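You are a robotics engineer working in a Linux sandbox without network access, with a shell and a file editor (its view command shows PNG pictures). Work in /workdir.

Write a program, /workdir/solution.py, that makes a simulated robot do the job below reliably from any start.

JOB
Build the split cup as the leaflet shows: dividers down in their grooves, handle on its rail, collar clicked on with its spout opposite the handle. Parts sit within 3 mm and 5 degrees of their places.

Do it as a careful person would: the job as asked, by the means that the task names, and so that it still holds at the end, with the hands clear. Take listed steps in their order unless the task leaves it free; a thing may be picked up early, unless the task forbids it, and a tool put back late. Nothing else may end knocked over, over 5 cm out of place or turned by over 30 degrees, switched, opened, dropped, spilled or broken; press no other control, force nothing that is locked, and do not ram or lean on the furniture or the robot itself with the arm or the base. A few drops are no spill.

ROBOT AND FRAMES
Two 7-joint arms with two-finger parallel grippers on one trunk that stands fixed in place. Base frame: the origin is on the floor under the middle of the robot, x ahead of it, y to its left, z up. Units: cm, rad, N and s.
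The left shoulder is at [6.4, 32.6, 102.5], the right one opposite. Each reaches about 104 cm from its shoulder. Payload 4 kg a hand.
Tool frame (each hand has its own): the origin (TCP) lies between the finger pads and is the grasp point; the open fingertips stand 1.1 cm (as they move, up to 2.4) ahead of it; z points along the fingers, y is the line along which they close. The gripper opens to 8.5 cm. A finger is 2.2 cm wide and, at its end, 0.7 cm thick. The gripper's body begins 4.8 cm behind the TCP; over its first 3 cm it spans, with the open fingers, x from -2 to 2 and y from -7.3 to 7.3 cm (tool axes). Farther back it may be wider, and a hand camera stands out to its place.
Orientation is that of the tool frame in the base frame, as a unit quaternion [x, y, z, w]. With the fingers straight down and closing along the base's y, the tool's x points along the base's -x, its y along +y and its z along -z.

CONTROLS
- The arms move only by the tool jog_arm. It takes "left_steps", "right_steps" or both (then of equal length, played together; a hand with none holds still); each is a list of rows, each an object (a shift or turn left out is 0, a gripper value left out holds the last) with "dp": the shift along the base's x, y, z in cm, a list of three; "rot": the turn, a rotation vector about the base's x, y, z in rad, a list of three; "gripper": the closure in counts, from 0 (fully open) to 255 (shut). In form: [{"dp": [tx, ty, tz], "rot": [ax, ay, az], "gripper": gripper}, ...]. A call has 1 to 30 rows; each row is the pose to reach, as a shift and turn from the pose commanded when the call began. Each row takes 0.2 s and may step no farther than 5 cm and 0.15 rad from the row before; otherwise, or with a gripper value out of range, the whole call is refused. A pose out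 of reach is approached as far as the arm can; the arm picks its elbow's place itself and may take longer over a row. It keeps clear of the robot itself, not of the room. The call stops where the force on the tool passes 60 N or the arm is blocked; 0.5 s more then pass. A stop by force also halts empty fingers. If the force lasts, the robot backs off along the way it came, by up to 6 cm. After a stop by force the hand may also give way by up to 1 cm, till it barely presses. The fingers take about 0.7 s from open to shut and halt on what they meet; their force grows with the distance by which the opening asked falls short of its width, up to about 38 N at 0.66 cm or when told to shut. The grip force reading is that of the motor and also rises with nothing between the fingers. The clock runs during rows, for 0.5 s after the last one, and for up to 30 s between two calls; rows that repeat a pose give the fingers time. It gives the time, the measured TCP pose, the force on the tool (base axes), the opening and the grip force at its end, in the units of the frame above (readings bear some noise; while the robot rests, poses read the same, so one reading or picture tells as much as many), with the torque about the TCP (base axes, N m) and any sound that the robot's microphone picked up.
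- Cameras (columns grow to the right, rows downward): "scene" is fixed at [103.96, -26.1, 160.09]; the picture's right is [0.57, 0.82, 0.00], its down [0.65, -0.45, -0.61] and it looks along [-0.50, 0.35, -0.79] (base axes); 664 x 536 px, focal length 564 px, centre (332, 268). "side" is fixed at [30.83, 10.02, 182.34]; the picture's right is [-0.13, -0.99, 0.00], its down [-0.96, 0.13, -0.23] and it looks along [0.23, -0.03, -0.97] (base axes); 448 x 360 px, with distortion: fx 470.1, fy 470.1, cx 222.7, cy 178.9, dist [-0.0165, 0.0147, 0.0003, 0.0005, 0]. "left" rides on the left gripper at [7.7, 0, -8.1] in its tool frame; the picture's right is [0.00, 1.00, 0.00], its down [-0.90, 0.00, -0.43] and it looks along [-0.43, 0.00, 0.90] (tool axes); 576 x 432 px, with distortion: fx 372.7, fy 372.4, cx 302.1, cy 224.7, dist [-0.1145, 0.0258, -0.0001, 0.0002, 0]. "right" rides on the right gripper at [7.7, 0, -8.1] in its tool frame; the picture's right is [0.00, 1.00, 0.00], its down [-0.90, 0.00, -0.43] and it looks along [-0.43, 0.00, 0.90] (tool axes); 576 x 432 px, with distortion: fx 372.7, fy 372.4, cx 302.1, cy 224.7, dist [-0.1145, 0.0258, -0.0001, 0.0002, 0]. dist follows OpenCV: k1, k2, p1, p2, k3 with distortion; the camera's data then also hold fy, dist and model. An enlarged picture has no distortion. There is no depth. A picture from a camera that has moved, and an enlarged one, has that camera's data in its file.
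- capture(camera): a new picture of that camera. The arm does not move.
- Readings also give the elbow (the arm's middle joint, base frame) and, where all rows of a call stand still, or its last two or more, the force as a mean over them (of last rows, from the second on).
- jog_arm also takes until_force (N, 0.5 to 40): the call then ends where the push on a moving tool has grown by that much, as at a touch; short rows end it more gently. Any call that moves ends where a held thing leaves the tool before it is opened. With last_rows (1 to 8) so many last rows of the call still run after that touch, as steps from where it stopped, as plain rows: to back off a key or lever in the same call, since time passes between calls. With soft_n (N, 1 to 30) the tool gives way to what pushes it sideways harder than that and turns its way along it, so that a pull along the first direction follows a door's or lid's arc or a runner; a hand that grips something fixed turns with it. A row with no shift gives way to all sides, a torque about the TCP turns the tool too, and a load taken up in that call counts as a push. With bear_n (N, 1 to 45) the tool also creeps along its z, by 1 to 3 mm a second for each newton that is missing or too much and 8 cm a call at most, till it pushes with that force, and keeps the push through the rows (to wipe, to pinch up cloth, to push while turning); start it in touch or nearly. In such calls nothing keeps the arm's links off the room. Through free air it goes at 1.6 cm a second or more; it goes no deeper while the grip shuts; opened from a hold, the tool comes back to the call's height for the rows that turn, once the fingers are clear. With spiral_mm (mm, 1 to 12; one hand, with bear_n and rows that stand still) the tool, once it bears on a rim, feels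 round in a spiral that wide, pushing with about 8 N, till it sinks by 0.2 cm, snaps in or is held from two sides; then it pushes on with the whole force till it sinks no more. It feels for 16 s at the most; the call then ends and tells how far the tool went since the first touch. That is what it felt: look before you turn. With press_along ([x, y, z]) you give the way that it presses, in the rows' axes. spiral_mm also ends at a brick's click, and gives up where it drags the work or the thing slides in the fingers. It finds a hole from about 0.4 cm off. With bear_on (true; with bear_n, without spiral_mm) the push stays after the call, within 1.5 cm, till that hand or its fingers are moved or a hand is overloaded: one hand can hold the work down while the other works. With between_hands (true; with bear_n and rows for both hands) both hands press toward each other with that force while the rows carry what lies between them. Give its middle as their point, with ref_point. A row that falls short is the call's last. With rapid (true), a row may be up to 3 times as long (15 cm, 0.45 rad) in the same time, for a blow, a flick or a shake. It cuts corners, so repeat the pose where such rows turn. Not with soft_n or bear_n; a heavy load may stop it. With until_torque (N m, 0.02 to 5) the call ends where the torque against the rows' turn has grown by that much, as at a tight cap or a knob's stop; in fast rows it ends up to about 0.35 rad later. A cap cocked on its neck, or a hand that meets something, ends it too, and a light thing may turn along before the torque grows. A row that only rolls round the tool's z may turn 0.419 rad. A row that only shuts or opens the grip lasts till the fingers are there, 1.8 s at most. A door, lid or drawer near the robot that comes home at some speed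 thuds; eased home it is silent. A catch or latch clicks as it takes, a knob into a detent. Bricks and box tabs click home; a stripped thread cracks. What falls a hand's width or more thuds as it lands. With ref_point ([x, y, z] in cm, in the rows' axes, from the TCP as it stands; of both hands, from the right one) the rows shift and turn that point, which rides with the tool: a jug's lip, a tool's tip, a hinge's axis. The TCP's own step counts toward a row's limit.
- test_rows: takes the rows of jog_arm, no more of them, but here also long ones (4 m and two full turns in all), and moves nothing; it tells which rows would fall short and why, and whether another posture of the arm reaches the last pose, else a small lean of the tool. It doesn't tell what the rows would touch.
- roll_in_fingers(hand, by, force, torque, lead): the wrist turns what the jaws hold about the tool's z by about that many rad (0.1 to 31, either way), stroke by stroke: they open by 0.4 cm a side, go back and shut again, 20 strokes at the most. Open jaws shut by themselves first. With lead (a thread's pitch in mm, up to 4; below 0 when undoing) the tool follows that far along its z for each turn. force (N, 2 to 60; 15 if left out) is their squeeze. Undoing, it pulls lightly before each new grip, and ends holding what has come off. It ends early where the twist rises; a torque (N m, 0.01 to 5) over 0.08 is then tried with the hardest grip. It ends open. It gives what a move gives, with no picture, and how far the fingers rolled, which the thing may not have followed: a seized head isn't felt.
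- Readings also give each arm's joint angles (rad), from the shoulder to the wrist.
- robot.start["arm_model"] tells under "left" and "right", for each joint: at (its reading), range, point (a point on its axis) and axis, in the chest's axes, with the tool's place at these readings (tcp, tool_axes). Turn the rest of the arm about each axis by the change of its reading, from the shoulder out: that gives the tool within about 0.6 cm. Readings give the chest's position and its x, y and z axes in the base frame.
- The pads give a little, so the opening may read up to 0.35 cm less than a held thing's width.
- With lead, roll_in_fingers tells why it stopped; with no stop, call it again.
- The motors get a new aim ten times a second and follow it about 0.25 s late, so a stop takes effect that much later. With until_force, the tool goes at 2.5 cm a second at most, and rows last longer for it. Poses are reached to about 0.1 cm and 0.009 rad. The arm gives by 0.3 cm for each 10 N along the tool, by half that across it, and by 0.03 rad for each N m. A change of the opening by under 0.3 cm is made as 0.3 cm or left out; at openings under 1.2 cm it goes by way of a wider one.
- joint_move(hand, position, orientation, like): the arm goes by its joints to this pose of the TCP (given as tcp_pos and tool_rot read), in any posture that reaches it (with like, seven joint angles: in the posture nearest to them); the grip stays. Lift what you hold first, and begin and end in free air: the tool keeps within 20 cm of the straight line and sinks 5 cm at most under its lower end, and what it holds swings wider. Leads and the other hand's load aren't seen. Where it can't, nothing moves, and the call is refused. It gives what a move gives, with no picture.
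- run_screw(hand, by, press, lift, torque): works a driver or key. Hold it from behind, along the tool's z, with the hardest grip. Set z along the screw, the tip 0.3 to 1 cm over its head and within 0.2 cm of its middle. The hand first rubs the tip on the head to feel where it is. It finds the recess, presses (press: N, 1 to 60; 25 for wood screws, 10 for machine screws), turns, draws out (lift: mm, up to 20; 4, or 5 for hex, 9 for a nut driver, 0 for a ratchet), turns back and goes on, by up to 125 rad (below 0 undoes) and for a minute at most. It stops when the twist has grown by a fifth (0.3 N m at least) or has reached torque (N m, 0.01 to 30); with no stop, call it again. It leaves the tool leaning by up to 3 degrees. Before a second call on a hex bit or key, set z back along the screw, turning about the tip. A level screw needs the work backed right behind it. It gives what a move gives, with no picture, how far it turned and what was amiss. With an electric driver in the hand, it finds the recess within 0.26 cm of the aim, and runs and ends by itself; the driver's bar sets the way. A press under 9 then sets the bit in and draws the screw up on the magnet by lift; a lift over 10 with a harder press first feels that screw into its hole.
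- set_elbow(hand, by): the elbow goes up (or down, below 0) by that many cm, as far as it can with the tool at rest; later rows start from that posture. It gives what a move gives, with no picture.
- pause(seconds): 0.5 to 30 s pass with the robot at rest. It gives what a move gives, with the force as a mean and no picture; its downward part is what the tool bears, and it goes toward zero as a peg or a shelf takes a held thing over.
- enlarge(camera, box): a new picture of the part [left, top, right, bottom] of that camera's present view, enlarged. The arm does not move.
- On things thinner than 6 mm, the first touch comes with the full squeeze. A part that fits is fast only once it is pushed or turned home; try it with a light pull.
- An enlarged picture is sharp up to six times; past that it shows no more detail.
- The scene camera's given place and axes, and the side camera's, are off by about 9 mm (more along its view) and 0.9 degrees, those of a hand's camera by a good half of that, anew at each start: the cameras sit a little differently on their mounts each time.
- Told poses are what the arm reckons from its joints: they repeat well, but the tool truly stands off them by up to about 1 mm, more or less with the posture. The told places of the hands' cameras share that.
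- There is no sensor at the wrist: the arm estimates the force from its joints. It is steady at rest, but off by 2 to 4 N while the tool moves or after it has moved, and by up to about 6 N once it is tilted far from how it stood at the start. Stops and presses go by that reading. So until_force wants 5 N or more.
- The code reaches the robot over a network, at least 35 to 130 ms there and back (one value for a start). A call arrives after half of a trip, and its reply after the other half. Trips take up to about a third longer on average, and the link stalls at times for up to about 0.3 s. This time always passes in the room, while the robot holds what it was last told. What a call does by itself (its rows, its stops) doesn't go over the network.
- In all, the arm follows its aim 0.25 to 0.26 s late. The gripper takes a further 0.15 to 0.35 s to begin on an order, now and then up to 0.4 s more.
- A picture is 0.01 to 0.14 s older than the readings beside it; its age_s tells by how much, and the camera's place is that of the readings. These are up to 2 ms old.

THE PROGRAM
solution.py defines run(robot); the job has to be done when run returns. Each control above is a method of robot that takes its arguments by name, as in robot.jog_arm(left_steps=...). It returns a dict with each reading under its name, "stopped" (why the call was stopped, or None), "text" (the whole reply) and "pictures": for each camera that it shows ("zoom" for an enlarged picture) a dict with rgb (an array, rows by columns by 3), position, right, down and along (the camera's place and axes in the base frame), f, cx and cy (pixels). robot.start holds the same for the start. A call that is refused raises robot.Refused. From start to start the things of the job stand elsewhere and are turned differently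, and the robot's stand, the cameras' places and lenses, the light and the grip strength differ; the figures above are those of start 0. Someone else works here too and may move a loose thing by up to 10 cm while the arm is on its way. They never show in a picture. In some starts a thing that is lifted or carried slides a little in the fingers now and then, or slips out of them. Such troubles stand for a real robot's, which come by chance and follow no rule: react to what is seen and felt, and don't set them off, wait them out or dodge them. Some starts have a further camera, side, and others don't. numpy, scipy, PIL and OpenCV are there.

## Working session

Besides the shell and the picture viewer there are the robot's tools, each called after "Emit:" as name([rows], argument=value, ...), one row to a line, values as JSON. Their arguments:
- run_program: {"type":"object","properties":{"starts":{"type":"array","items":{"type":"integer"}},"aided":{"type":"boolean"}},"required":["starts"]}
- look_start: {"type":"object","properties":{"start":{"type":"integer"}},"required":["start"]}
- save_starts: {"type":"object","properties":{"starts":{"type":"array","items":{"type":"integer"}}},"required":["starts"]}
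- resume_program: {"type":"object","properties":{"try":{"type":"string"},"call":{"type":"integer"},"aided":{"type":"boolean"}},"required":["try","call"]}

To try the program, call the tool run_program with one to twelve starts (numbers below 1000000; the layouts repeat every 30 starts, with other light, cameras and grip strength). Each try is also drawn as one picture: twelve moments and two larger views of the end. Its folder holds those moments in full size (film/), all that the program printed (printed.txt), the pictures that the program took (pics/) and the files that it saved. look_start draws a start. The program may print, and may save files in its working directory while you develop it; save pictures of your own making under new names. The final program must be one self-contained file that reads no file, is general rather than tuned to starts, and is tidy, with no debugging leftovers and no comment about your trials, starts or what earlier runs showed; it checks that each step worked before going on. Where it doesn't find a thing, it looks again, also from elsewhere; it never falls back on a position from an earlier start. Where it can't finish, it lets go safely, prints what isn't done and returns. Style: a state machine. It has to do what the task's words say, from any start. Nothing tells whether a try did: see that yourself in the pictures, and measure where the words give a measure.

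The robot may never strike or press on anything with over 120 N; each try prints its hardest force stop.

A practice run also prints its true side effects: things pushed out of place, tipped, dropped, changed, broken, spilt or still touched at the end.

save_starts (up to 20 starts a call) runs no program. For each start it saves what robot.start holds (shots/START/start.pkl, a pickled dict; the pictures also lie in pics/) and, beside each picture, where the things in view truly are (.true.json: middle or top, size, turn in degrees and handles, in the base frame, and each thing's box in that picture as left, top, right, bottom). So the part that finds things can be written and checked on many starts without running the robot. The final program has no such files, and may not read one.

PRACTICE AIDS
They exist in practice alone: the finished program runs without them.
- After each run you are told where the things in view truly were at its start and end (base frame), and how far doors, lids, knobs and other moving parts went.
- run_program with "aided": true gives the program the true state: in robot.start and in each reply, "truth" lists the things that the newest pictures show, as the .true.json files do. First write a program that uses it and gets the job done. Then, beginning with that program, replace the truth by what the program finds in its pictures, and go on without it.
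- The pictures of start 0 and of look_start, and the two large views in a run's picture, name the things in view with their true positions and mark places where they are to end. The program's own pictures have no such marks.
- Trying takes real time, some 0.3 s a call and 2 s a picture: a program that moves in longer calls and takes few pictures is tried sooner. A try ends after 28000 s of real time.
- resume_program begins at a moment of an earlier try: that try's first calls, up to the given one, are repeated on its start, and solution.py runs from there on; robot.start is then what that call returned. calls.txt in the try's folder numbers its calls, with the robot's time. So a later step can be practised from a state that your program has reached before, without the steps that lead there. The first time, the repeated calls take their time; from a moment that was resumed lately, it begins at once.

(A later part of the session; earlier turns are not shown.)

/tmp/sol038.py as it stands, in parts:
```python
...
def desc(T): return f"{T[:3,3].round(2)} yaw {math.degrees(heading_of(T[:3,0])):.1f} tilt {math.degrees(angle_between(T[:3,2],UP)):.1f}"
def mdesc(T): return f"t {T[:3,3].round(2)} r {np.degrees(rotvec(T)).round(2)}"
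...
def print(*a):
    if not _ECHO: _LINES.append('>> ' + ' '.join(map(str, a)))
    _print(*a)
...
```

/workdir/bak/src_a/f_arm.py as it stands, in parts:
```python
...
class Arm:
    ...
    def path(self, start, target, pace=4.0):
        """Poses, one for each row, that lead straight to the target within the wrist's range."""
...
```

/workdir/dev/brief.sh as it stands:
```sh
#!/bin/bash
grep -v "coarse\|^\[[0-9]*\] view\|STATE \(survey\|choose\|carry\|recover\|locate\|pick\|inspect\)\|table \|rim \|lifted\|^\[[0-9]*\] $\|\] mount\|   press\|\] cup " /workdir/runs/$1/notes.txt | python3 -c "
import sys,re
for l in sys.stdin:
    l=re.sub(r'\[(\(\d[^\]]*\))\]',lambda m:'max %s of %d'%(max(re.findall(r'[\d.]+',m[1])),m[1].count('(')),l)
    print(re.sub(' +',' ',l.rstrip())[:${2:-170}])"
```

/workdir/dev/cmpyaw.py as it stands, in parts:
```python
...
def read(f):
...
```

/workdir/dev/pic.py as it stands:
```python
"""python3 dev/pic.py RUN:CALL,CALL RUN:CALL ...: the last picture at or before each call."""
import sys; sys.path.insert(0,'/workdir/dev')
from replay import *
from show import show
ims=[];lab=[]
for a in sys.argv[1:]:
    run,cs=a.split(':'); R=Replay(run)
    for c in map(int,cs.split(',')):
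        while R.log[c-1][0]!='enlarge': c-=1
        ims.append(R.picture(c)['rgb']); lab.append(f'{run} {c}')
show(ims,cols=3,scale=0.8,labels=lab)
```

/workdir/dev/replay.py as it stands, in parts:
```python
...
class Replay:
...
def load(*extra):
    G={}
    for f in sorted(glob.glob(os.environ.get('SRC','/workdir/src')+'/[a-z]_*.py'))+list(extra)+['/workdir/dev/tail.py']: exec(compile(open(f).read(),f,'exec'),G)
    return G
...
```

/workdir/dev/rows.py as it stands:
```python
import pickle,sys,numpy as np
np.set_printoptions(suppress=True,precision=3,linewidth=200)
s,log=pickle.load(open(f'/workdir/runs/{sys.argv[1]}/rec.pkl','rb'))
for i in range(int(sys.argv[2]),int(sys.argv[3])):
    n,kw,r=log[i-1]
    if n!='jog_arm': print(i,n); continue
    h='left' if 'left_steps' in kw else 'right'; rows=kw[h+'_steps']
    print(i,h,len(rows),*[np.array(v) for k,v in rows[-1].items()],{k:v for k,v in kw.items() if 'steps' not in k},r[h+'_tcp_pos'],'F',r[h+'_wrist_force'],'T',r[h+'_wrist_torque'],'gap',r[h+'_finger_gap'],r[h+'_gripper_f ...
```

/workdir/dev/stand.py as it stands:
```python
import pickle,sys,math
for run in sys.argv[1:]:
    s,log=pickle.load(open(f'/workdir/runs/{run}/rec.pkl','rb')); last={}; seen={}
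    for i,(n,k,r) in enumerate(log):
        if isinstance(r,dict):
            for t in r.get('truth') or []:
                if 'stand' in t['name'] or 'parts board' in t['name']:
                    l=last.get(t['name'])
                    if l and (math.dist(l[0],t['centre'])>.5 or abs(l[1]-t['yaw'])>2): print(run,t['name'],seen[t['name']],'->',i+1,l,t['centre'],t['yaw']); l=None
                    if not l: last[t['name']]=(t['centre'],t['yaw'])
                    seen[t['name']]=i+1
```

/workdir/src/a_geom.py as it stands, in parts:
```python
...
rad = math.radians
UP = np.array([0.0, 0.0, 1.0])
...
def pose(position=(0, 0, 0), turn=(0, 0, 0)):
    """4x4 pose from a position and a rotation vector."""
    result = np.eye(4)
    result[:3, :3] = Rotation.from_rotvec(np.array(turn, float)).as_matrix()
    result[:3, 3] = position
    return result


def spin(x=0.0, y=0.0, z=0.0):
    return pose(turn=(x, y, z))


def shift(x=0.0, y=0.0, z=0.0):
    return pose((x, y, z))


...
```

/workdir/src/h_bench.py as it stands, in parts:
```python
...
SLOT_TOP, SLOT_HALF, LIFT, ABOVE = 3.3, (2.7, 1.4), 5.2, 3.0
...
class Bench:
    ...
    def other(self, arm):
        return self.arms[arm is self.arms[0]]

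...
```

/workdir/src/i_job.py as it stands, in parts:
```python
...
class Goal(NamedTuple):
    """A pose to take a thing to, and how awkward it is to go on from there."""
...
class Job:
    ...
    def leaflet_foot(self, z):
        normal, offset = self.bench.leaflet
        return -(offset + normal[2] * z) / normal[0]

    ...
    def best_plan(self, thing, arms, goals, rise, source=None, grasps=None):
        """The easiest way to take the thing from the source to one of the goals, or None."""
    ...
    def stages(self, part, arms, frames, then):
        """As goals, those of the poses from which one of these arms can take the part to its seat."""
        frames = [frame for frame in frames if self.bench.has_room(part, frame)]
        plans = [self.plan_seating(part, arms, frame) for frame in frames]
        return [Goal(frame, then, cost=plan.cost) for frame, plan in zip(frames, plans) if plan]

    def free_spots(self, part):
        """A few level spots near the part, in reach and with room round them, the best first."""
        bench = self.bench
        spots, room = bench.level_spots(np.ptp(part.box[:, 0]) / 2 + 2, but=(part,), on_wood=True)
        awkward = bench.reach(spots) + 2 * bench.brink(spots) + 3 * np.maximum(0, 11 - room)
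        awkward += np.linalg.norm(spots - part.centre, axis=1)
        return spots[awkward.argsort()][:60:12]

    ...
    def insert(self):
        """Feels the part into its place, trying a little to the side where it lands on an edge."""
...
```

```bash
cd /workdir && for r in 050_start21 051_start29; do bash dev/brief.sh $r 190 | grep -v "route None\|check pink\|inspect " | head -24; echo; done; python3 dev/stand.py 052_start0 050_start21 051_start29; bash dev/brief.sh 052_start0 210 | grep -v "route None\|check pink\|inspect " | head -90
```

```text
[3] STATE unfold teal divider t 310.2
[43] loose teal divider 0.32 [72.2 15.71 80.03] yaw 34.8 tilt 86.7 <off [-2.67 -0.66 3.83] -13.2 true tilt 93>
[43] check teal divider 0.01 t [-0. 0.03 0. ] r [-0. -0. 0.29] <off [-1.69 0.63 -0.04] 0.7 true tilt 0>
[52] loose teal divider 0.96 [74.02 15.49 76.81] yaw 48.4 tilt 93.5 <off [-0.01 -0.1 -0.01] 0.4 true tilt 93>
[52] loose pink divider 0.08 [74.53 6.61 75.86] yaw 179.6 tilt 90.9 <off [ -2.13 -11.8 -6.43] 89.6 true tilt 0>
[52] loose pink divider 0.24 [74.12 18.54 81.96] yaw 51.2 tilt 90.6 <off [ 1.5 -8.54 -0.29] -38.8 true tilt 0>
[52] STATE approach cup t 407.6
[52] plan left 0.02 grasp t [ 0. -4.34 8.6 ] r [180. 0. 0.] 0.4 goal [67.36 3. 75.96] yaw -109.6 tilt 0.0 drag
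[58] before grasp 0.87 t [ 0.02 -0.05 -0.01] r [-0. -0. 0.09] <off [-0.12 -0.1 0. ] 0.5 true tilt 0>
[59] STATE drag cup t 421.2
[61] gripped 0.4 33.0 [0. 0. 0.1] t [0.01 0.01 0.02] r [ 0.07 -0.09 0.01]
[62] dragged [-1.11 -3.14] [-1.13 -3.16 0. ] 0.4 [0. 1.4 0.4]
[82] loose teal divider 0.99 [74.04 15.52 76.77] yaw 48.3 tilt 93.5 <off [ 0.01 -0.08 -0.05] 0.3 true tilt 93>
[82] loose pink divider 0.07 [76.33 6.67 76.2 ] yaw -179.5 tilt 91.1 <off [ -0.41 -11.73 -6.1 ] -89.5 true tilt 0>
[82] loose pink divider 0.35 [72.37 16.4 85.04] yaw 50.8 tilt 83.8 <off [ 0.3 -9.82 3.41] -39.2 true tilt 0>
[82] STATE approach teal divider t 462.9
[82] plan left 12.47 grasp t [0. 1.54 3.28] r [ 61.86 -61.86 73.72] 8.0 goal [74.46 12.92 78.85] yaw 25.0 tilt 45.0 hand_over
[86] before grasp 1.0 t [ 0.01 0.03 -0.05] r [-0.02 0. 0.11] <off [-0.02 -0.04 -0.01] 0.3 true tilt 93>
[89] pinch t [ 0.02 -0.12 0.41] r [ 0.38 0.17 -0.08] 8.56 [-1.2 0.4 4.2]
[90] gripped 8.03 37.0 [-1.8 0. 6.9] t [ 0.14 -0.24 0.2 ] r [ 0.64 0.2 -0.07]
[91] STATE hand_over teal divider t 483.7
[92] route [[17.2, 13.2, 6.6], [15.9, 11.7, 6.3]]
[94] held 1.0 moved t [0.24 0.03 0.23] r [ 0.11 -1.44 -0.03] to seat False <off [-0.03 -0.05 0.08] -0.1 true tilt 45> max 1.0 of 3
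[94] STATE approach teal divider t 486.2

[3] STATE unfold pink divider t 485.5
[40] loose pink divider 0.15 [67.36 0.7 88.83] yaw 19.1 tilt 85.2 <off [-1.33 -3.09 7.57] -46.9 true tilt 0>
[49] loose pink divider 0.91 [70.77 24.02 76.88] yaw -0.1 tilt 89.8 <off [ 0.06 0.02 -0.11] -0.1 true tilt 90>
[49] STATE approach pink divider t 566.6
[49] plan left 31.13 grasp t [2.43 1.56 3.95] r [89.75 7.85 7.85] 7.9 goal [69.58 10.75 76.22] yaw 45.0 tilt 90.0 set_down
[53] before grasp 0.73 t [-0.03 0.04 0.04] r [0.05 0.01 0.09] <off [ 0.02 -0.02 -0.07] -0.1 true tilt 90>
[56] pinch t [0.05 0. 0.44] r [ 0.01 -0.11 0.02] 8.57 [-2.8 0.2 5.9]
[57] gripped 7.88 32.0 [-1.5 1.4 7.3] t [0.28 0.07 0.16] r [0.11 0.23 0.15]
[58] STATE set_down pink divider t 585.5
[59] route [[14.0, 20.0, 6.8], [15.0, 9.8, 6.8]]
[62] set down t [ 0. -0.19 0.05] r [-0.04 -0.24 0.11] 7.88
[72] loose pink divider 0.96 [69.93 10.81 75.99] yaw 44.2 tilt 90.0 <off [ 0.02 -0.09 -0.11] 0.2 true tilt 90>
[72] STATE approach pink divider t 610.8
[72] plan left 26.96 grasp t [0. 1.99 1.5 ] r [ 61.86 -61.86 73.72] 6.2 goal [71.58 11.75 76.22] yaw 45.0 tilt 90.0 set_down
[76] before grasp 1.0 t [-0.02 0.02 -0.04] r [0.05 0.11 0.05] <off [-0.01 -0.07 -0.1 ] 0.3 true tilt 90>
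[79] pinch t [ 0.05 -0.04 0.14] r [ 0.55 -0.18 -0.15] 6.55 [0.3 2.2 2.6]
[80] gripped 6.19 32.1 [1.6 1.5 3.6] t [ 0.05 -0.16 0. ] r [ 0.59 0.19 -0.25]
[82] STATE set_down pink divider t 628.5
[83] route [[11.7, 9.7, 7.0], [13.5, 10.8, 7.3]]
[86] set down t [ 0.02 -0.2 0.03] r [-0.02 -0.07 -0.31] 6.19
[99] loose pink divider 0.99 [71.81 11.87 76. ] yaw 43.7 tilt 90.0 <off [-0.03 -0.06 -0.1 ] -0.3 true tilt 90>
[99] STATE approach pink divider t 659.8
[99] plan left 25.97 grasp t [0. 1.99 3.2 ] r [ 61.86 -61.86 73.72] 6.2 goal [71.58 11.75 76.22] yaw 45.0 tilt 90.0 set_down
[103] before grasp 1.0 t [-0.03 0.01 -0.02] r [-0.05 0.04 0.22] <off [-0.05 -0.06 -0.08] -0.3 true tilt 90>

052_start0 divider stand 397 -> 398 ([61.1, 36.6, 77.6], -90.0) [62.6, 34.3, 77.6] -90.0
052_start0 divider stand 398 -> 399 ([62.6, 34.3, 77.6], -90.0) [62.7, 33.8, 77.6] -90.0
052_start0 divider stand 399 -> 400 ([62.7, 33.8, 77.6], -90.0) [63.1, 33.1, 77.6] -90.0
[3] STATE unfold pink divider t 275.2
[43] loose pink divider 0.19 [66.14 2.11 85.44] yaw -110.8 tilt 61.6 <off [ -3.79 -26.53 5.76] -20.8 true tilt 2>
[49] loose pink divider 0.95 [63.4 31.69 76.76] yaw 89.8 tilt 13.2 <off [ 0.01 0.09 -0.18] -0.2 true tilt 13>
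[49] loose pink divider 0.97 [65.61 30.83 76.81] yaw -90.7 tilt 2.2 <off [ 0.01 0.04 -0.09] -0.7 true tilt 2>
[49] STATE approach pink divider t 344.5
[49] plan left 11.55 grasp t [-0. 2.14 4.36] r [ 90.73 90.73 -52.38] 6.2 goal [63.71 33.61 79.89] yaw 25.0 tilt 45.0 hand_over
[50] untangle left [-0.09 0.7 -0.34 1.07 0.25 1.39 1.91]
>> setback in approach: no clear way for the left arm to [59. 32. 84.]
[90] loose pink divider 0.2 [60.18 5.26 88.95] yaw 29.0 tilt 102.6 <off [ -3.66 -30.33 5.59] -61.0 true tilt 2>
[96] loose pink divider 0.94 [63.39 31.69 76.77] yaw 89.8 tilt 13.2 <off [-0.01 0.08 -0.17] -0.2 true tilt 13>
[96] loose pink divider 0.95 [65.59 30.83 76.84] yaw -90.8 tilt 2.1 <off [-0.01 0.03 -0.06] -0.8 true tilt 2>
[96] STATE approach pink divider t 417.0
[96] plan left 12.18 grasp t [-0. 2.14 2.66] r [ 90.73 90.73 -52.38] 6.2 goal [63.7 33.61 79.89] yaw 25.0 tilt 45.0 hand_over
[97] untangle left [-0.11 0.7 -0.38 1.08 0.28 1.38 1.89]
>> setback in approach: no clear way for the left arm to [59. 32. 83.]
[137] loose pink divider 0.19 [66.16 2.21 85.36] yaw -110.7 tilt 61.5 <off [ -3.77 -26.44 5.69] -20.7 true tilt 2>
[143] loose pink divider 0.96 [63.4 31.68 76.75] yaw 89.8 tilt 13.2 <off [ 0.01 0.08 -0.19] -0.2 true tilt 13>
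[143] loose pink divider 0.98 [65.61 30.82 76.81] yaw -90.7 tilt 2.2 <off [ 0.02 0.03 -0.1 ] -0.7 true tilt 2>
[143] STATE approach pink divider t 497.1
[143] plan left 12.9 grasp t [-0. 2.14 6.06] r [ 90.73 90.73 -52.38] 6.2 goal [63.72 33.6 79.89] yaw 25.0 tilt 45.0 hand_over
[144] untangle left [-0.12 0.7 -0.39 1.08 0.28 1.39 1.89]
>> setback in approach: no clear way for the left arm to [60. 32. 86.]
[184] loose pink divider 0.2 [66.24 2.24 85.43] yaw -111.1 tilt 62.4 <off [ -3.73 -26.39 5.68] -21.1 true tilt 2>
[190] loose pink divider 0.96 [63.38 31.69 76.76] yaw 89.8 tilt 13.2 <off [-0.01 0.09 -0.18] -0.2 true tilt 13>
[190] loose pink divider 0.97 [65.59 30.83 76.84] yaw -90.8 tilt 2.1 <off [-0.01 0.03 -0.06] -0.8 true tilt 2>
[190] STATE approach pink divider t 570.5
[190] plan left 13.03 grasp t [-0. 2.14 4.36] r [ 90.73 90.73 -52.38] 6.2 goal [63.7 33.61 79.89] yaw 25.0 tilt 45.0 hand_over
[191] untangle left [-0.11 0.71 -0.39 1.07 0.28 1.4 1.88]
>> setback in approach: no clear way for the left arm to [59. 32. 84.]
[234] loose pink divider 0.17 [59.2 8.15 89.52] yaw 17.6 tilt 97.6 <off [ -5.4 -27.76 6.62] -72.4 true tilt 2>
[240] loose pink divider 0.96 [63.38 31.69 76.78] yaw 89.8 tilt 13.2 <off [-0.01 0.08 -0.16] -0.2 true tilt 13>
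[240] loose pink divider 0.94 [65.58 30.83 76.87] yaw 89.3 tilt 2.1 <off [-0.03 0.02 -0.03] -0.7 true tilt 2>
[240] STATE approach pink divider t 641.2
[240] plan left 13.69 grasp t [-0. 2.14 2.66] r [ 90.73 90.73 -52.38] 6.2 goal [63.69 33.61 79.89] yaw 25.0 tilt 45.0 hand_over
[241] untangle left [-0.11 0.71 -0.39 1.07 0.29 1.39 1.88]
>> setback in approach: no clear way for the left arm to [59. 32. 83.]
[281] loose pink divider 0.18 [65.06 2.14 86.11] yaw -110.0 tilt 62.1 <off [ -4.95 -26.61 6.39] -20.0 true tilt 2>
[287] loose pink divider 0.96 [63.38 31.68 76.76] yaw 89.9 tilt 13.3 <off [-0. 0.07 -0.18] -0.1 true tilt 13>
[287] loose pink divider 0.98 [65.6 30.81 76.83] yaw -90.6 tilt 2.2 <off [-0. 0.01 -0.08] -0.6 true tilt 2>
[287] STATE approach pink divider t 708.2
[287] plan left 14.42 grasp t [-0. 2.14 6.06] r [ 90.73 90.73 -52.38] 6.2 goal [63.7 33.59 79.89] yaw 25.0 tilt 45.0 hand_over
[288] untangle left [-0.11 0.71 -0.38 1.07 0.28 1.4 1.89]
>> setback in approach: no clear way for the left arm to [60. 32. 86.]
[331] loose pink divider 0.17 [59.43 8.59 88.04] yaw -109.8 tilt 54.0 <off [ -6.83 -26.47 8.95] -19.8 true tilt 2>
[337] loose pink divider 0.8 [63.36 31.67 76.77] yaw 89.8 tilt 13.4 <off [-0.01 0.08 -0.17] -0.2 true tilt 13>
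[337] loose pink divider 0.97 [65.57 30.81 76.82] yaw -90.7 tilt 2.3 <off [-0.02 0.02 -0.08] -0.7 true tilt 2>
[337] STATE approach pink divider t 778.1
[337] plan left 14.59 grasp t [-0. 2.14 4.36] r [ 90.73 90.73 -52.38] 6.2 goal [63.69 33.6 79.89] yaw 25.0 tilt 45.0 hand_over
[338] untangle left [-0.11 0.7 -0.39 1.07 0.28 1.39 1.89]
>> setback in approach: no clear way for the left arm to [59. 32. 84.]
[378] loose pink divider 0.14 [59.94 9.06 88.44] yaw 31.4 tilt 101.2 <off [ -3.54 -26.39 5.21] -58.6 true tilt 2>
[384] loose pink divider 0.96 [63.39 31.68 76.76] yaw 89.8 tilt 13.2 <off [-0. 0.08 -0.18] -0.2 true tilt 13>
[384] loose pink divider 0.95 [65.6 30.82 76.82] yaw -90.8 tilt 2.2 <off [-0. 0.02 -0.08] -0.8 true tilt 2>
[384] STATE approach pink divider t 848.5
[384] plan left 14.85 grasp t [0.23 1.35 5.53] r [ 96.49 74.04 -67.56] 5.9887401229922235 goal [63.7 33.6 79.89] yaw 25.0 tilt 45.0 hand_over
[390] before grasp 0.84 t [-0.05 0.04 0.09] r [-0.07 -0.05 -0.05] <off [-0.02 0.02 -0.09] -0.3 true tilt 13>
[393] pinch t [-0.05 0.02 0.86] r [ 0.09 0.24 -0.17] 6.84 [ 1. -0.5 1.5]
[394] gripped 6.01 37.5 [ 1. -0.8 2.1] t [-0.05 0.01 0.84] r [ 0.09 0.24 -0.17]
[395] STATE hand_over pink divider t 872.1
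[396] route [[15.0, 31.7, 11.3], [15.0, 31.7, 13.3], [16.2, 30.6, 10.0], [16.2, 30.6, 8.0]]
[402] held 0.91 moved t [-0.03 -0.48 0.05] r [-3.54 0.05 0.84] to seat False <off [ 0.08 -0.08 -0.14] -3.5 true tilt 42> max 0.91 of 3
[402] STATE approach pink divider t 882.0
[402] plan right 3.71 grasp t [-0.41 0. 10.63] r [177.27 0. 31.26] 0.22 goal [60.55 5.73 76.34] yaw 64.2 tilt 0.0 align
[406] before grasp 0.86 t [0.02 0.28 0.03] r [ 0.55 -0.46 4.87] <off [-0.01 0.04 0.03] -0.1 true tilt 42>
[409] gripped 0.23 31.7 [-1.2 4.9 0.7] t [-0.02 -0.04 0.09] r [-0.1 -0.23 0.09]
[411] STATE align pink divider t 896.9
[412] ! test_rows ['left hand would fall short: row 6, 7 (row 6: joint 6, 7 at its end (1 is at the shoulder); short by 4.3 cm and 0.489 rad; another posture of the arm r']
[413] ! test_rows ['left hand would fall short: row 7, 8 (row 7: joint 6, 7 at its end (1 is at the shoulder); short by 4.0 cm and 0.454 rad; another posture of the arm r']
[414] ! test_rows ['left hand would fall short: row 6, 7 (row 6: joint 6, 7 at its end (1 is at the shoulder); short by 4.4 cm and 0.506 rad; another posture of the arm r']
[415] ! test_rows ['left hand would fall short: row 7, 8 (row 7: joint 6, 7 at its end (1 is at the shoulder); short by 4.0 cm and 0.489 rad; another posture of the arm r']
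[416] ! test_rows ['left hand would fall short: row 7, 8, 9 (row 7: joint 6, 7 at its end (1 is at the shoulder); short by 4.5 cm and 0.541 rad; another posture of the ar']
[417] ! test_rows ['left hand would fall short: row 8, 9, 10 (row 8: joint 6, 7 at its end (1 is at the shoulder); short by 4.3 cm and 0.541 rad; another posture of the a']
[418] ! test_rows ['left hand would fall short: row 8, 9, 10 (row 8: joint 6, 7 at its end (1 is at the shoulder); short by 0.2 cm and 0.297 rad; another posture of the a']
[419] ! test_rows ['left hand would fall short: row 9, 10 (row 9: joint 6, 7 at its end (1 is at the shoulder); short by 0.2 cm and 0.681 rad; another posture of the arm ']
[420] ! test_rows ['left hand would fall short: row 5, 6 (row 5: joint 6, 7 at its end (1 is at the shoulder); short by 4.5 cm and 0.454 rad; another posture of the arm r']
[421] ! test_rows ['left hand would fall short: row 6, 7 (row 6: joint 6, 7 at its end (1 is at the shoulder); short by 4.3 cm and 0.489 rad; another posture of the arm r']
[422] ! test_rows ['left hand would fall short: row 7, 8 (row 7: joint 6, 7 at its end (1 is at the shoulder); short by 4.0 cm and 0.454 rad; another posture of the arm r']
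[423] ! test_rows ['left hand would fall short: row 6, 7 (row 6: joint 6, 7 at its end (1 is at the shoulder); short by 4.4 cm and 0.506 rad; another posture of the arm r']
[424] ! test_rows ['left hand would fall short: row 7, 8 (row 7: joint 6, 7 at its end (1 is at the shoulder); short by 4.0 cm and 0.489 rad; another posture of the arm r']
[425] ! test_rows ['left hand would fall short: row 7, 8, 9 (row 7: joint 6, 7 at its end (1 is at the shoulder); short by 4.5 cm and 0.541 rad; another posture of the ar']
[426] ! test_rows ['left hand would fall short: row 8, 9, 10 (row 8: joint 6, 7 at its end (1 is at the shoulder); short by 4.3 cm and 0.541 rad; another posture of the a']
[427] ! test_rows ['left hand would fall short: row 8, 9, 10 (row 8: joint 6, 7 at its end (1 is at the shoulder); short by 0.2 cm and 0.297 rad; another posture of the a']
[428] ! test_rows ['left hand would fall short: row 9, 10 (row 9: joint 6, 7 at its end (1 is at the shoulder); short by 0.2 cm and 0.681 rad; another posture of the arm ']
[429] route [[17.4, 26.7, 16.8]]
[431] ! set_elbow ['left hand out of reach, approached as far as the arm can: row 1']
[432] ! test_rows ['left hand would fall short: row 5, 6 (row 5: joint 6, 7 at its end (1 is at the shoulder); short by 4.3 cm and 0.471 rad; another posture of the arm r']
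[433] ! test_rows ['left hand would fall short: row 6, 7 (row 6: joint 6, 7 at its end (1 is at the shoulder); short by 4.3 cm and 0.489 rad; another posture of the arm r']
[434] ! test_rows ['left hand would fall short: row 7, 8 (row 7: joint 6, 7 at its end (1 is at the shoulder); short by 4.0 cm and 0.454 rad; another posture of the arm r']
[435] ! test_rows ['left hand would fall short: row 6, 7 (row 6: joint 6, 7 at its end (1 is at the shoulder); short by 4.4 cm and 0.506 rad; another posture of the arm r']
[436] ! test_rows ['left hand would fall short: row 7, 8 (row 7: joint 6, 7 at its end (1 is at the shoulder); short by 4.0 cm and 0.489 rad; another posture of the arm r']
```

```bash
cd /workdir && python3 dev/pic.py 052_start0:390,402,406; python3 dev/rows.py 052_start0 393 403 | cut -c1-220; cat src/b_shape.py; sed -n 1,138p src/c_parts.py
```

```text
393 left 6 [ 0.644 -0.198 -0.431] [-0.  0. -0.] {'until_force': 6.0} [64.04, 31.66, 82.12] F [1.0, -0.5, 1.5] T [0.09, 0.14, 0.58] gap 6.84 0.0 868.2 []
394 left 3 116 {} [64.02, 31.66, 82.13] F [1.0, -0.8, 2.1] T [0.01, 0.18, 0.61] gap 6.01 37.5 869.8 []
395 left 8 [0.  0.  5.2] [-0.  0. -0.] {} [63.97, 31.69, 87.35] F [0.4, -2.7, -1.4] T [0.1, -0.19, 0.77] gap 6.01 37.5 872.1 []
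396 test_rows
397 left 1 [0. 0. 2.] [ 0. -0. -0.] {} [63.98, 31.69, 89.3] F [2.4, -2.3, 0.7] T [0.22, 0.24, 0.59] gap 5.92 37.7 876.4 []
398 left 10 [ 1.183 -1.071 -3.282] [ 0.317  0.499 -1.098] {} [65.16, 30.82, 86.23] F [1.9, 2.6, 5.4] T [-0.2, 0.14, 0.05] gap 5.88 37.4 879.7 []
399 left 1 [-0.019 -0.225 -0.201] [0.007 0.002 0.004] {} [65.11, 30.52, 85.96] F [0.5, 3.9, 5.1] T [-0.44, 0.04, 0.26] gap 5.88 38.2 880.5 []
400 left 1 [ 0.  0. -2.] [ 0.  0. -0.] {} [65.16, 30.43, 83.83] F [3.3, 0.8, 4.2] T [0.07, 0.34, 0.09] gap 5.88 37.9 881.2 []
401 left 1 [-0.019  0.165  0.199] [-0.004 -0.    -0.007] {} [65.1, 30.54, 84.03] F [3.1, 0.2, 3.1] T [0.09, 0.39, -0.17] gap 5.88 38.1 882.0 []
402 enlarge
# ---------------------------------------------------------------- shapes

class Shape:
    """A thing as convex solids, which hide what lies behind them, and sampled edges."""

    def __init__(self, channel=(0.33, 0.34, 0.33), outline_only=False):
        self.channel = np.array(channel, np.float32)
        self.outline_only = outline_only
        self.solids = []
        self.planes = np.zeros((0, 8, 4))
        self.points = np.zeros((0, 3))
        self.tangents = np.zeros((0, 3))
        self.dark_sides = np.zeros((0, 3))
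        self.radii = np.zeros(0)
        self.groups = np.zeros(0, int)

    def solid(self, corners):
        corners = np.array(corners, float)
        planes = np.unique(ConvexHull(corners).equations.round(6), axis=0)
        self.solids.append(corners)
        self.planes = np.concatenate([self.planes, np.resize(planes, (1, 8, 4))])

    def box(self, xs, ys, zs):
        self.solid(list(itertools.product(xs, ys, zs)))

    def tube(self, radii, zs, start=0.0, end=2 * math.pi, pieces=24):
        for a, b in itertools.pairwise(np.linspace(start, end, pieces + 1)):
            self.solid([toward(t) * r + UP * z for t in (a, b) for r in radii for z in zs])

    def samples(self, points, tangents, dark_sides, radius, group):
        self.points = np.vstack([self.points, points])
        self.tangents = np.vstack([self.tangents, np.broadcast_to(tangents, points.shape)])
        self.dark_sides = np.vstack([self.dark_sides, np.broadcast_to(dark_sides, points.shape)])
        self.radii = np.r_[self.radii, np.full(len(points), radius)]
        self.groups = np.r_[self.groups, np.full(len(points), group)]

    def line(self, a, b, count, radius=0.0, group=0, dark_side=(0, 0, 0)):
        """A straight edge; `radius` is that of its rounding, about the line from a to b."""
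        a, b = np.array(a, float), np.array(b, float)
        share = (np.arange(count)[:, None] + 1) / (count + 1)
        self.samples(a + (b - a) * share, unit(b - a), dark_side, radius, group)

    def arc(self, r, z, count, start=0.0, end=2 * math.pi, group=0, dark_side=0):
        """A round edge; dark_side is 1 where it is darker outside, -1 inside, 0 either."""
        t = start + (end - start) * (np.arange(count) + 0.5) / count
        radial = np.c_[np.cos(t), np.sin(t), np.zeros(count)]
        self.samples(radial * r + UP * z, np.cross(UP, radial), radial * dark_side, 0.0, group)

    def prism(self, outline, along, counts, radius=0.0):
        """The edges of a closed outline swept by the vector `along`."""
        outline = np.array(outline, float)
        for a, b, count in zip(outline, np.roll(outline, -1, 0), counts):
            self.line(a, b, count, radius)
            self.line(a + along, b + along, count, radius)
            self.line(a, a + along, round(np.linalg.norm(along) * 2.5), radius)

    def crossed(self, eye, points, until):
        """Whether each ray from eye to its point, up to that share of its length, meets a solid."""
        normals, offsets = self.planes[..., :3].reshape(-1, 3), self.planes[..., 3].ravel()
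        start = normals @ eye + offsets
        rate = (points - eye) @ normals.T
        rate[np.abs(rate) < 1e-9] = 1e-9
        cut = -start / rate
        grid = (len(points), len(self.planes), 8)
        enter = np.where(rate < 0, cut, 0.0).reshape(grid).max(2)
        leave = np.where(rate > 0, cut, np.inf).reshape(grid).min(2)
        return (enter < np.minimum(leave, np.reshape(until, (-1, 1)))).any(1)

    def distance(self, points):
        """Distance of each point from the nearest solid (a lower bound; negative inside)."""
        normals, offsets = self.planes[..., :3].reshape(-1, 3), self.planes[..., 3].ravel()
        by_faces = (points @ normals.T + offsets).reshape(len(points), -1, 8).max(2)
        low, high = np.array([(solid.min(0), solid.max(0)) for solid in self.solids]).swapaxes(0, 1)
        by_box = np.linalg.norm(points[:, None] - np.clip(points[:, None], low, high), axis=2)
        return np.where(by_box > 0, np.maximum(by_faces, by_box), by_faces).min(1)

    def corners(self):
        return np.concatenate(self.solids)


# The cup's origin is the middle of its foot; its x points at the rail.
CUP_INNER, CUP_OUTER, CUP_HEIGHT, CUP_FLOOR = 4.19, 4.48, 8.5, 0.4
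CUP_DARK = 3.0  # below this height, nothing inside the cup can be made out
GROOVES = {"teal": 0.9, "pink": 2.6}
RAIL_X, RAIL_FOOT, RAIL_TOP = 5.05, 1.43, 6.55
RIM, OUTER_RIM, RIBS, RAIL = range(4)
DIVIDER_HEIGHT, DIVIDER_SHOULDER, DIVIDER_HALF, TAB_HALF = 10.6, 7.9, 0.11, 1.3
DIVIDER_WIDTHS = {"teal": 8.0, "pink": 6.2}
HANDLE_HEIGHT = 5.0
COLLAR_INNER, COLLAR_OUTER, COLLAR_SKIRT, COLLAR_HEIGHT = 4.1, 4.42, 1.2, 2.6
BODY, SPOUT = range(2)
HAND_CAMERA = (8.2, 0, -9.2)  # the middle of its body, in the tool frame
CHANNELS = {"teal": (-1, 0, 1), "pink": (1, -2, 1), "purple": (0, -1, 1)}


def cup_shape():
    shape = Shape()
    shape.tube((CUP_INNER, CUP_OUTER), (0, CUP_HEIGHT))
    shape.tube((0, CUP_OUTER), (0, CUP_DARK), pieces=8)
    shape.arc(CUP_INNER, CUP_HEIGHT, 90, group=RIM, dark_side=-1)
    shape.arc(CUP_OUTER, CUP_HEIGHT, 60, group=OUTER_RIM, dark_side=1)
    for mirror in itertools.product((1, -1), (1, -1), (1,)):
        m = np.array(mirror)
        for (groove, end), side in itertools.product(zip(GROOVES.values(), (3.49, 2.59)), (1, -1)):
            near, far = groove + side * 0.145, groove + side * 0.355
            wall = math.sqrt(CUP_INNER ** 2 - far ** 2)
            section = ((near, CUP_FLOOR), (far, CUP_FLOOR), (near, 7.7), (far, 8.27))
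            shape.solid([m * (x, y, z) for x in (end, wall) for y, z in section])
            for y, z in section[2:]:
                shape.line(m * (end, y, CUP_DARK), m * (end, y, z), 6, group=RIBS)
                shape.line(m * (end, y, z), m * (wall, y, z), 2, group=RIBS)
    shape.box((4.9, 5.2), (-0.7, 0.7), (RAIL_FOOT, 6.3))
    shape.box((4.4, 4.9), (-0.25, 0.25), (RAIL_FOOT, 6.3))
    shape.box((4.4, 5.62), (-1.04, 1.04), (0.93, RAIL_FOOT))
    for side in (-1, 1):
        for x in (4.9, 5.2):
            shape.line((x, 0.7 * side, RAIL_FOOT), (x, 0.7 * side, 6.3), 16, group=RAIL)
        shape.line((4.5, 1.04 * side, RAIL_FOOT), (5.62, 1.04 * side, RAIL_FOOT), 4, group=RAIL)
    shape.line((5.62, -1.04, 0.93), (5.62, 1.04, 0.93), 7, group=RAIL)
    return shape


def divider_shape(colour):
    """Origin at the middle of the lower edge, x along the width."""
    shape = Shape(CHANNELS[colour], outline_only=True)
    w, t, tab = DIVIDER_WIDTHS[colour] / 2, DIVIDER_HALF, TAB_HALF
    low, top = DIVIDER_SHOULDER, DIVIDER_HEIGHT
    shape.box((-w, w), (-t, t), (0, low))
    shape.box((-tab, tab), (-t, t), (low, top))
    for y in (-t, t):
        for k in (1, -1):
            shape.line((k * w, y, 0.3), (k * w, y, low), 18)
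            shape.line((k * w, y, low), (k * tab, y, low), 7)
            shape.line((k * tab, y, low), (k * tab, y, top - 0.3), 6)
        shape.line((0.2 - w, y, 0), (w - 0.2, y, 0), 14)
        shape.line((0.3 - tab, y, top), (tab - 0.3, y, top), 6)
    return shape


def handle_shape():
    """Origin at the lower end of the slot, x toward the loop."""
    shape = Shape(CHANNELS["purple"], outline_only=True)
    height, rounding = (0, HANDLE_HEIGHT), 0.12
    for k in (1, -1):
        shape.box((-0.45, 0.2), (0.74 * k, 1.04 * k), height)
        shape.box((-0.45, -0.2), (0.33 * k, 0.74 * k), height)
    shape.box((0.2, 0.52), (-1.04, 1.04), height)
    half = [(-0.2, 0.33), (-0.45, 0.33), (-0.45, 1.04), (0.52, 1.04)]
    outline = [(x, y, 0) for x, y in half] + [(x, -y, 0) for x, y in half[::-1]]
    shape.prism(outline, UP * HANDLE_HEIGHT, (0, 3, 4, 8, 4, 3, 0, 0))
    loop = ((0.52, 0.18), (3.66, 0.18), (3.66, 4.82), (0.52, 4.82),
            (0.52, 4.38), (3.0, 4.38), (3.0, 0.62), (0.52, 0.62))
    for xs, zs in (((0.52, 3.66), (0.18, 0.62)), ((0.52, 3.66), (4.38, 4.82)),
                   ((3.0, 3.66), (0.18, 4.82))):
        shape.box(xs, (-0.675, 0.675), zs)
    shape.prism([(x, -0.675, z) for x, z in loop], np.array([0, 1.35, 0]),
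                (10, 14, 10, 0, 6, 8, 6, 0), rounding)
    return shape


def collar_shape():
    """Origin in the middle of the skirt's lower end, x toward the spout."""
    shape = Shape((1, 0, 0))
    inner, outer, skirt, flange, top = COLLAR_INNER, COLLAR_OUTER, COLLAR_SKIRT, 1.53, COLLAR_HEIGHT
    gap, tip, lip = (0.62, 2 * math.pi - 0.62), 6.79, 1.92
    shape.tube((4.58, 4.85), (0.04, skirt))
    shape.tube((inner, 4.83), (skirt, flange))
    shape.tube((inner, outer), (flange, top), *gap, 20)
    shape.solid([(inner, y, z) for y in (-2.2, 2.2) for z in (skirt, flange)]
                + [(tip, y, z) for y in (-0.74, 0.74) for z in (lip, lip + 0.2)])
    for k in (1, -1):
        shape.solid([(4, k * y, z) for y in (1.92, 2.67) for z in (skirt, top)]
                    + [(tip, k * y, z) for y in (0.43, 0.74) for z in (lip, top)])
        shape.line((4, k * 2.67, top), (tip, k * 0.74, top), 14, group=SPOUT)
        shape.line((4, k * 1.92, top), (tip, k * 0.43, top), 8, group=SPOUT)
        shape.line((4, k * 2.67, skirt), (tip, k * 0.74, lip), 8, group=SPOUT)
    shape.line((tip, -0.74, lip), (tip, 0.74, lip), 5, group=SPOUT)
    shape.arc(inner, top, 60, *gap)
    shape.arc(outer, top, 60, *gap)
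    shape.arc(4.83, flange, 40, *gap)
    shape.arc(inner, skirt, 50)
    shape.arc(4.85, 0.04, 60, dark_side=-1)
    shape.arc(4.58, 0.04, 60, dark_side=1)
    return shape


def fingertip(gap):
    """How far the fingertips stand ahead of the TCP at this opening."""
    return 2.4 - 1.3 * (gap / 8.52) ** 2


def hand_shape(gap):
    """The hand in its tool frame, a little oversize, as it hides things from a camera."""
    shape, tip, half = Shape(), fingertip(gap), gap / 2
    for k in (1, -1):
        shape.box((-1.25, 1.25), (k * max(half - 0.08, 0), k * (half + 1.4)), (tip - 4, tip + 0.15))
        shape.solid([(x, k * y, z) for x in (-1.9, 1.9) for y, z in (
            (half + 0.3, tip - 1.7), (half + 1.8, tip - 1.7), (half + 0.3, -7), (7.5, -5))])
    shape.box((-4.0, 4.0), (-4.5, 4.5), (-30, -7))
    return shape


def hand_spheres(gap):
    """The hand, its camera and the wrist as rows of x, y, z and radius in the tool frame."""
    tip, half = fingertip(gap), gap / 2
    spheres = [(x, k * (half + 0.37), tip - back, 0.42) for k in (1, -1)
               for x in (-0.75, 0, 0.75) for back in (0.4, 1.1, 1.8, 2.5)]
    for k in (1, -1):
        spheres += [(x, k * (half + 0.95), tip - back, 0.35)
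                    for x in (-0.4, 0.4) for back in (0.65, 1.3, 2.0, 2.7)]
        spheres += [(0, k * (half + 1.2), tip - 4.2, 1.3), (0, k * (half + 2.2), tip - 5.2, 1.5),
                    (0, k * (half / 2 + 3.2), -4.5, 1.8)]
    spheres += [(0, y, -6.8, 2.0) for y in (-5.3, -2.6, 0, 2.6, 5.3)]
    spheres += [(0, 0, z, 4.7) for z in (-12, -17, -22, -27, -31)]
    spheres += [(*HAND_CAMERA, 3.1), (5.5, 0, -12, 2.0), (6, 0, -18, 4.5)]
    return np.array(spheres)
```

View /tmp/m.png

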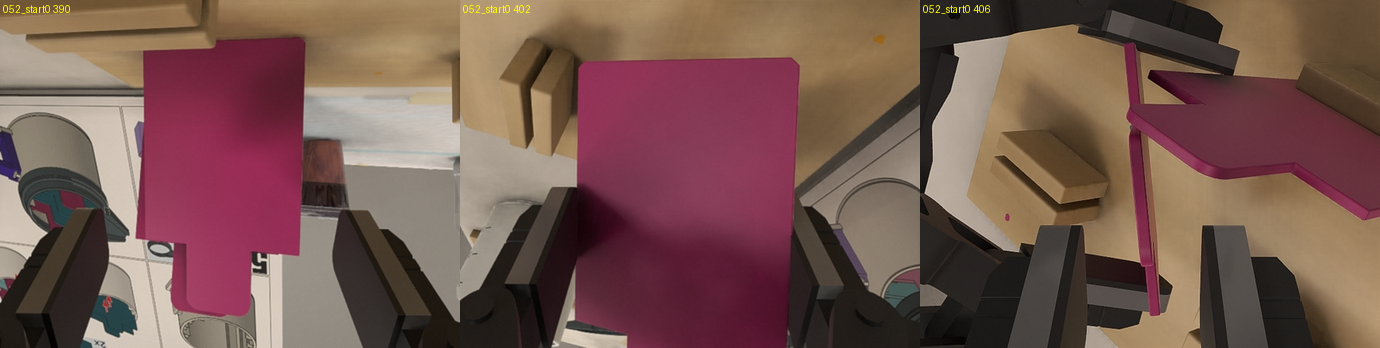

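```bash
cd /workdir && bash dev/brief.sh 051_start29 190 | grep -v "route None\|check pink\|inspect " | sed -n 24,52p; grep "table\|mount" runs/051_start29/notes.txt | head -5; cat > /tmp/t1.py <<'E'
import sys,os; sys.path.insert(0,'/workdir/dev')
from replay import *
import io,contextlib,time
def upto(run,stop,*extra):
    G=load(*extra); J=G['Job']; i0=J.__init__
    def init(s,robot): G['job']=s; i0(s,robot)
    J.__init__=init
    try:
        with contextlib.redirect_stdout(io.StringIO()): G['run'](Replay(run,stop))
    except End as e: print(e)
    return G
E
cat > /tmp/t2.py <<'E'
exec(open('/tmp/t1.py').read())
G=upto('051_start29',72,'/workdir/dev/resume.py'); globals().update(G)
b=job.bench; part=job.thing
print(desc(part.frame),part.centre,desc(b.cup.frame),b.edge,job.leaflet_foot(76))
x,y,_=part.centre
print(job.best_plan(part,b.arms,[Goal(part.frame)],0,grasps=part.pinches) is not None)
for arm in b.arms:
    ok=[g for g in part.pinches if job.best_plan(part,[arm],[Goal(part.frame)],0,grasps=[g])]
    print(arm.name,len(ok),[mdesc(g.frame) for g in ok[:3]])
spots = [np.array([max(x, b.edge + 8), y, b.table + 1]), *job.free_spots(part)]
for spot in spots:
  for h in (5,8,11,15):
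    place=spot+UP*h; out=[]
    for taker in b.arms:
        frames = [pose(place, UP * rad(turn) * taker.side) @ spin(y=rad(45)) @ spin(z=rad(face)) @ shift(z=-3) for turn in (65, 90, 115) for face in (90, -90, 0, 180)]
        goals=job.stages(part,[taker],frames,None)
        out.append((taker.name,len(goals),goals and bool(job.best_plan(part,[b.other(taker)],goals,ABOVE,grasps=part.pinches))))
    print(place.round(1),out)
E
cd dev; python3 /tmp/t2.py
```

```text
[103] before grasp 1.0 t [-0.03 0.01 -0.02] r [-0.05 0.04 0.22] <off [-0.05 -0.06 -0.08] -0.3 true tilt 90>
[106] pinch t [ 0.13 -0.19 0.15] r [ 0.16 -0.03 -0.3 ] 6.64 [1.3 0.5 1. ]
[107] gripped 6.19 31.8 [3. 2. 3.9] t [ 0.08 -0.31 -0.02] r [ 0.19 0.07 -0.08]
[109] STATE set_down pink divider t 677.9
[110] route [[14.9, 9.6, 7.0], [14.8, 9.7, 7.3]]
[113] set down t [ 0.02 -0.17 0.04] r [-0.01 0.04 -0.24] 6.19
[124] loose pink divider 0.99 [71.99 11.97 76. ] yaw 43.1 tilt 89.9 <off [ 0.01 -0. -0.09] 0.1 true tilt 90>
[124] STATE approach pink divider t 705.3
[124] plan left 31.66 grasp t [-0. 1.99 3.2 ] r [ 61.86 61.86 -73.72] 6.2 goal [71.58 11.75 76.22] yaw 45.0 tilt 90.0 set_down
[129] before grasp 0.94 t [-0.06 0.03 0.06] r [0.31 0.04 0.06] <off [ 0.01 -0.08 -0.09] 0.1 true tilt 90>
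[132] pinch t [-0.02 0.02 0.3 ] r [-0.55 -0.21 -0.17] 7.16 [0.5 1.9 2.3]
[133] gripped 6.19 31.9 [2. 1.5 3.4] t [-0.07 0.2 -0. ] r [-0.51 -0.11 -0.17]
[134] STATE set_down pink divider t 727.6
[135] route [[14.9, 9.5, 6.8], [14.7, 9.6, 7.3]]
[138] set down t [-0.03 -0.2 0.01] r [-0.06 -0.27 -0.73] 6.19
[148] loose pink divider 0.89 [71.78 11.89 76.17] yaw 42.8 tilt 90.7 <off [-0.02 -0.1 0.01] -0.2 true tilt 90>
[148] STATE approach pink divider t 750.1
[148] plan left 6.27 grasp t [0. 1.99 3.2 ] r [ 61.86 -61.86 73.72] 6.2 goal [75.33 10.12 78.99] yaw 0.0 tilt 45.0 hand_over
[152] before grasp 0.99 t [ 0.03 -0.13 -0.04] r [-0.18 -0.17 0.62] <off [-0.04 -0.06 -0.1 ] -0.4 true tilt 90>
[155] pinch t [ 0.01 -0.2 0.32] r [ 0.36 0.19 -0.51] 7.24 [-1.3 1.8 5.9]
[156] gripped 6.19 31.6 [ 0. 2. 10.1] t [ 0.22 -0.28 -0.02] r [ 0.64 0.31 -0.23]
[157] STATE hand_over pink divider t 766.2
[158] route [[14.7, 9.5, 6.3], [16.3, 9.2, 6.7]]
[160] held 1.0 moved t [0.34 0.05 0.18] r [-0.96 -2.24 1.03] to seat False <off [-0.14 -0.09 -0.02] 0.1 true tilt 44> max 1.0 of 3
[160] STATE approach pink divider t 768.8
[160] plan right 1.26 grasp t [-0.21 0. 10.68] r [179.32 0. 15.69] 0.22 goal [65.96 0.95 76.51] yaw 66.1 tilt 0.0 align
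[165] before grasp 1.0 t [0. 0.06 0.02] r [ 0. -0.09 -0.62] <off [-0.05 0.04 -0.06] -0.4 true tilt 44>
[168] gripped 0.23 25.9 [ 1.1 -2.6 1.2] t [-0.01 -0.04 0.04] r [ 0.01 0.19 -0.05]
[170] STATE align pink divider t 786.2
[31] table 76.11 edge 59.327443195866984 foot 82.35290715215855
[40] mount right t [-0.35  0.24 -0.38] r [0.49 0.48 0.18] - [68.33 -0.1  76.11] yaw -113.9 tilt 0.0 <off [ 0.   -0.12  0.16] 0.1 true tilt 0>
[40] table 76.11 edge 59.327443195866984 foot 82.35290715215855
end
[69.93 10.81 75.99] yaw 44.2 tilt 90.0 [73.62  7.01 75.99] [68.33 -0.1  76.11] yaw -113.9 tilt 0.0 59.327443195866984 82.28950159802008
False
left 0 []
right 0 []
[73.6  7.  82.1] [('left', 12, False), ('right', 6, False)]
[73.6  7.  85.1] [('left', 12, False), ('right', 11, True)]
[73.6  7.  88.1] [('left', 12, False), ('right', 12, True)]
[73.6  7.  92.1] [('left', 12, False), ('right', 12, True)]
[75.3  8.  81.1] [('left', 12, False), ('right', 12, True)]
[75.3  8.  84.1] [('left', 12, False), ('right', 12, True)]
[75.3  8.  87.1] [('left', 12, False), ('right', 12, True)]
[75.3  8.  91.1] [('left', 12, False), ('right', 12, True)]
[72.3  7.  81.1] [('left', 8, False), ('right', 2, False)]
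[72.3  7.  84.1] [('left', 8, False), ('right', 8, True)]
[72.3  7.  87.1] [('left', 11, False), ('right', 12, True)]
[72.3  7.  91.1] [('left', 12, False), ('right', 12, True)]
[74.3  5.  81.1] [('left', 6, False), ('right', 4, False)]
[74.3  5.  84.1] [('left', 6, False), ('right', 8, True)]
[74.3  5.  87.1] [('left', 10, False), ('right', 12, True)]
[74.3  5.  91.1] [('left', 12, False), ('right', 12, True)]
[74.3  4.  81.1] [('left', 4, False), ('right', 4, False)]
[74.3  4.  84.1] [('left', 4, False), ('right', 6, False)]
[74.3  4.  87.1] [('left', 7, False), ('right', 12, True)]
[74.3  4.  91.1] [('left', 12, False), ('right', 12, True)]
[77.3 -1.  81.1] [('left', 10, False), ('right', 12, True)]
[77.3 -1.  84.1] [('left', 12, False), ('right', 12, True)]
[77.3 -1.  87.1] [('left', 12, False), ('right', 12, True)]
[77.3 -1.  91.1] [('left', 12, False), ('right', 12, True)]
```

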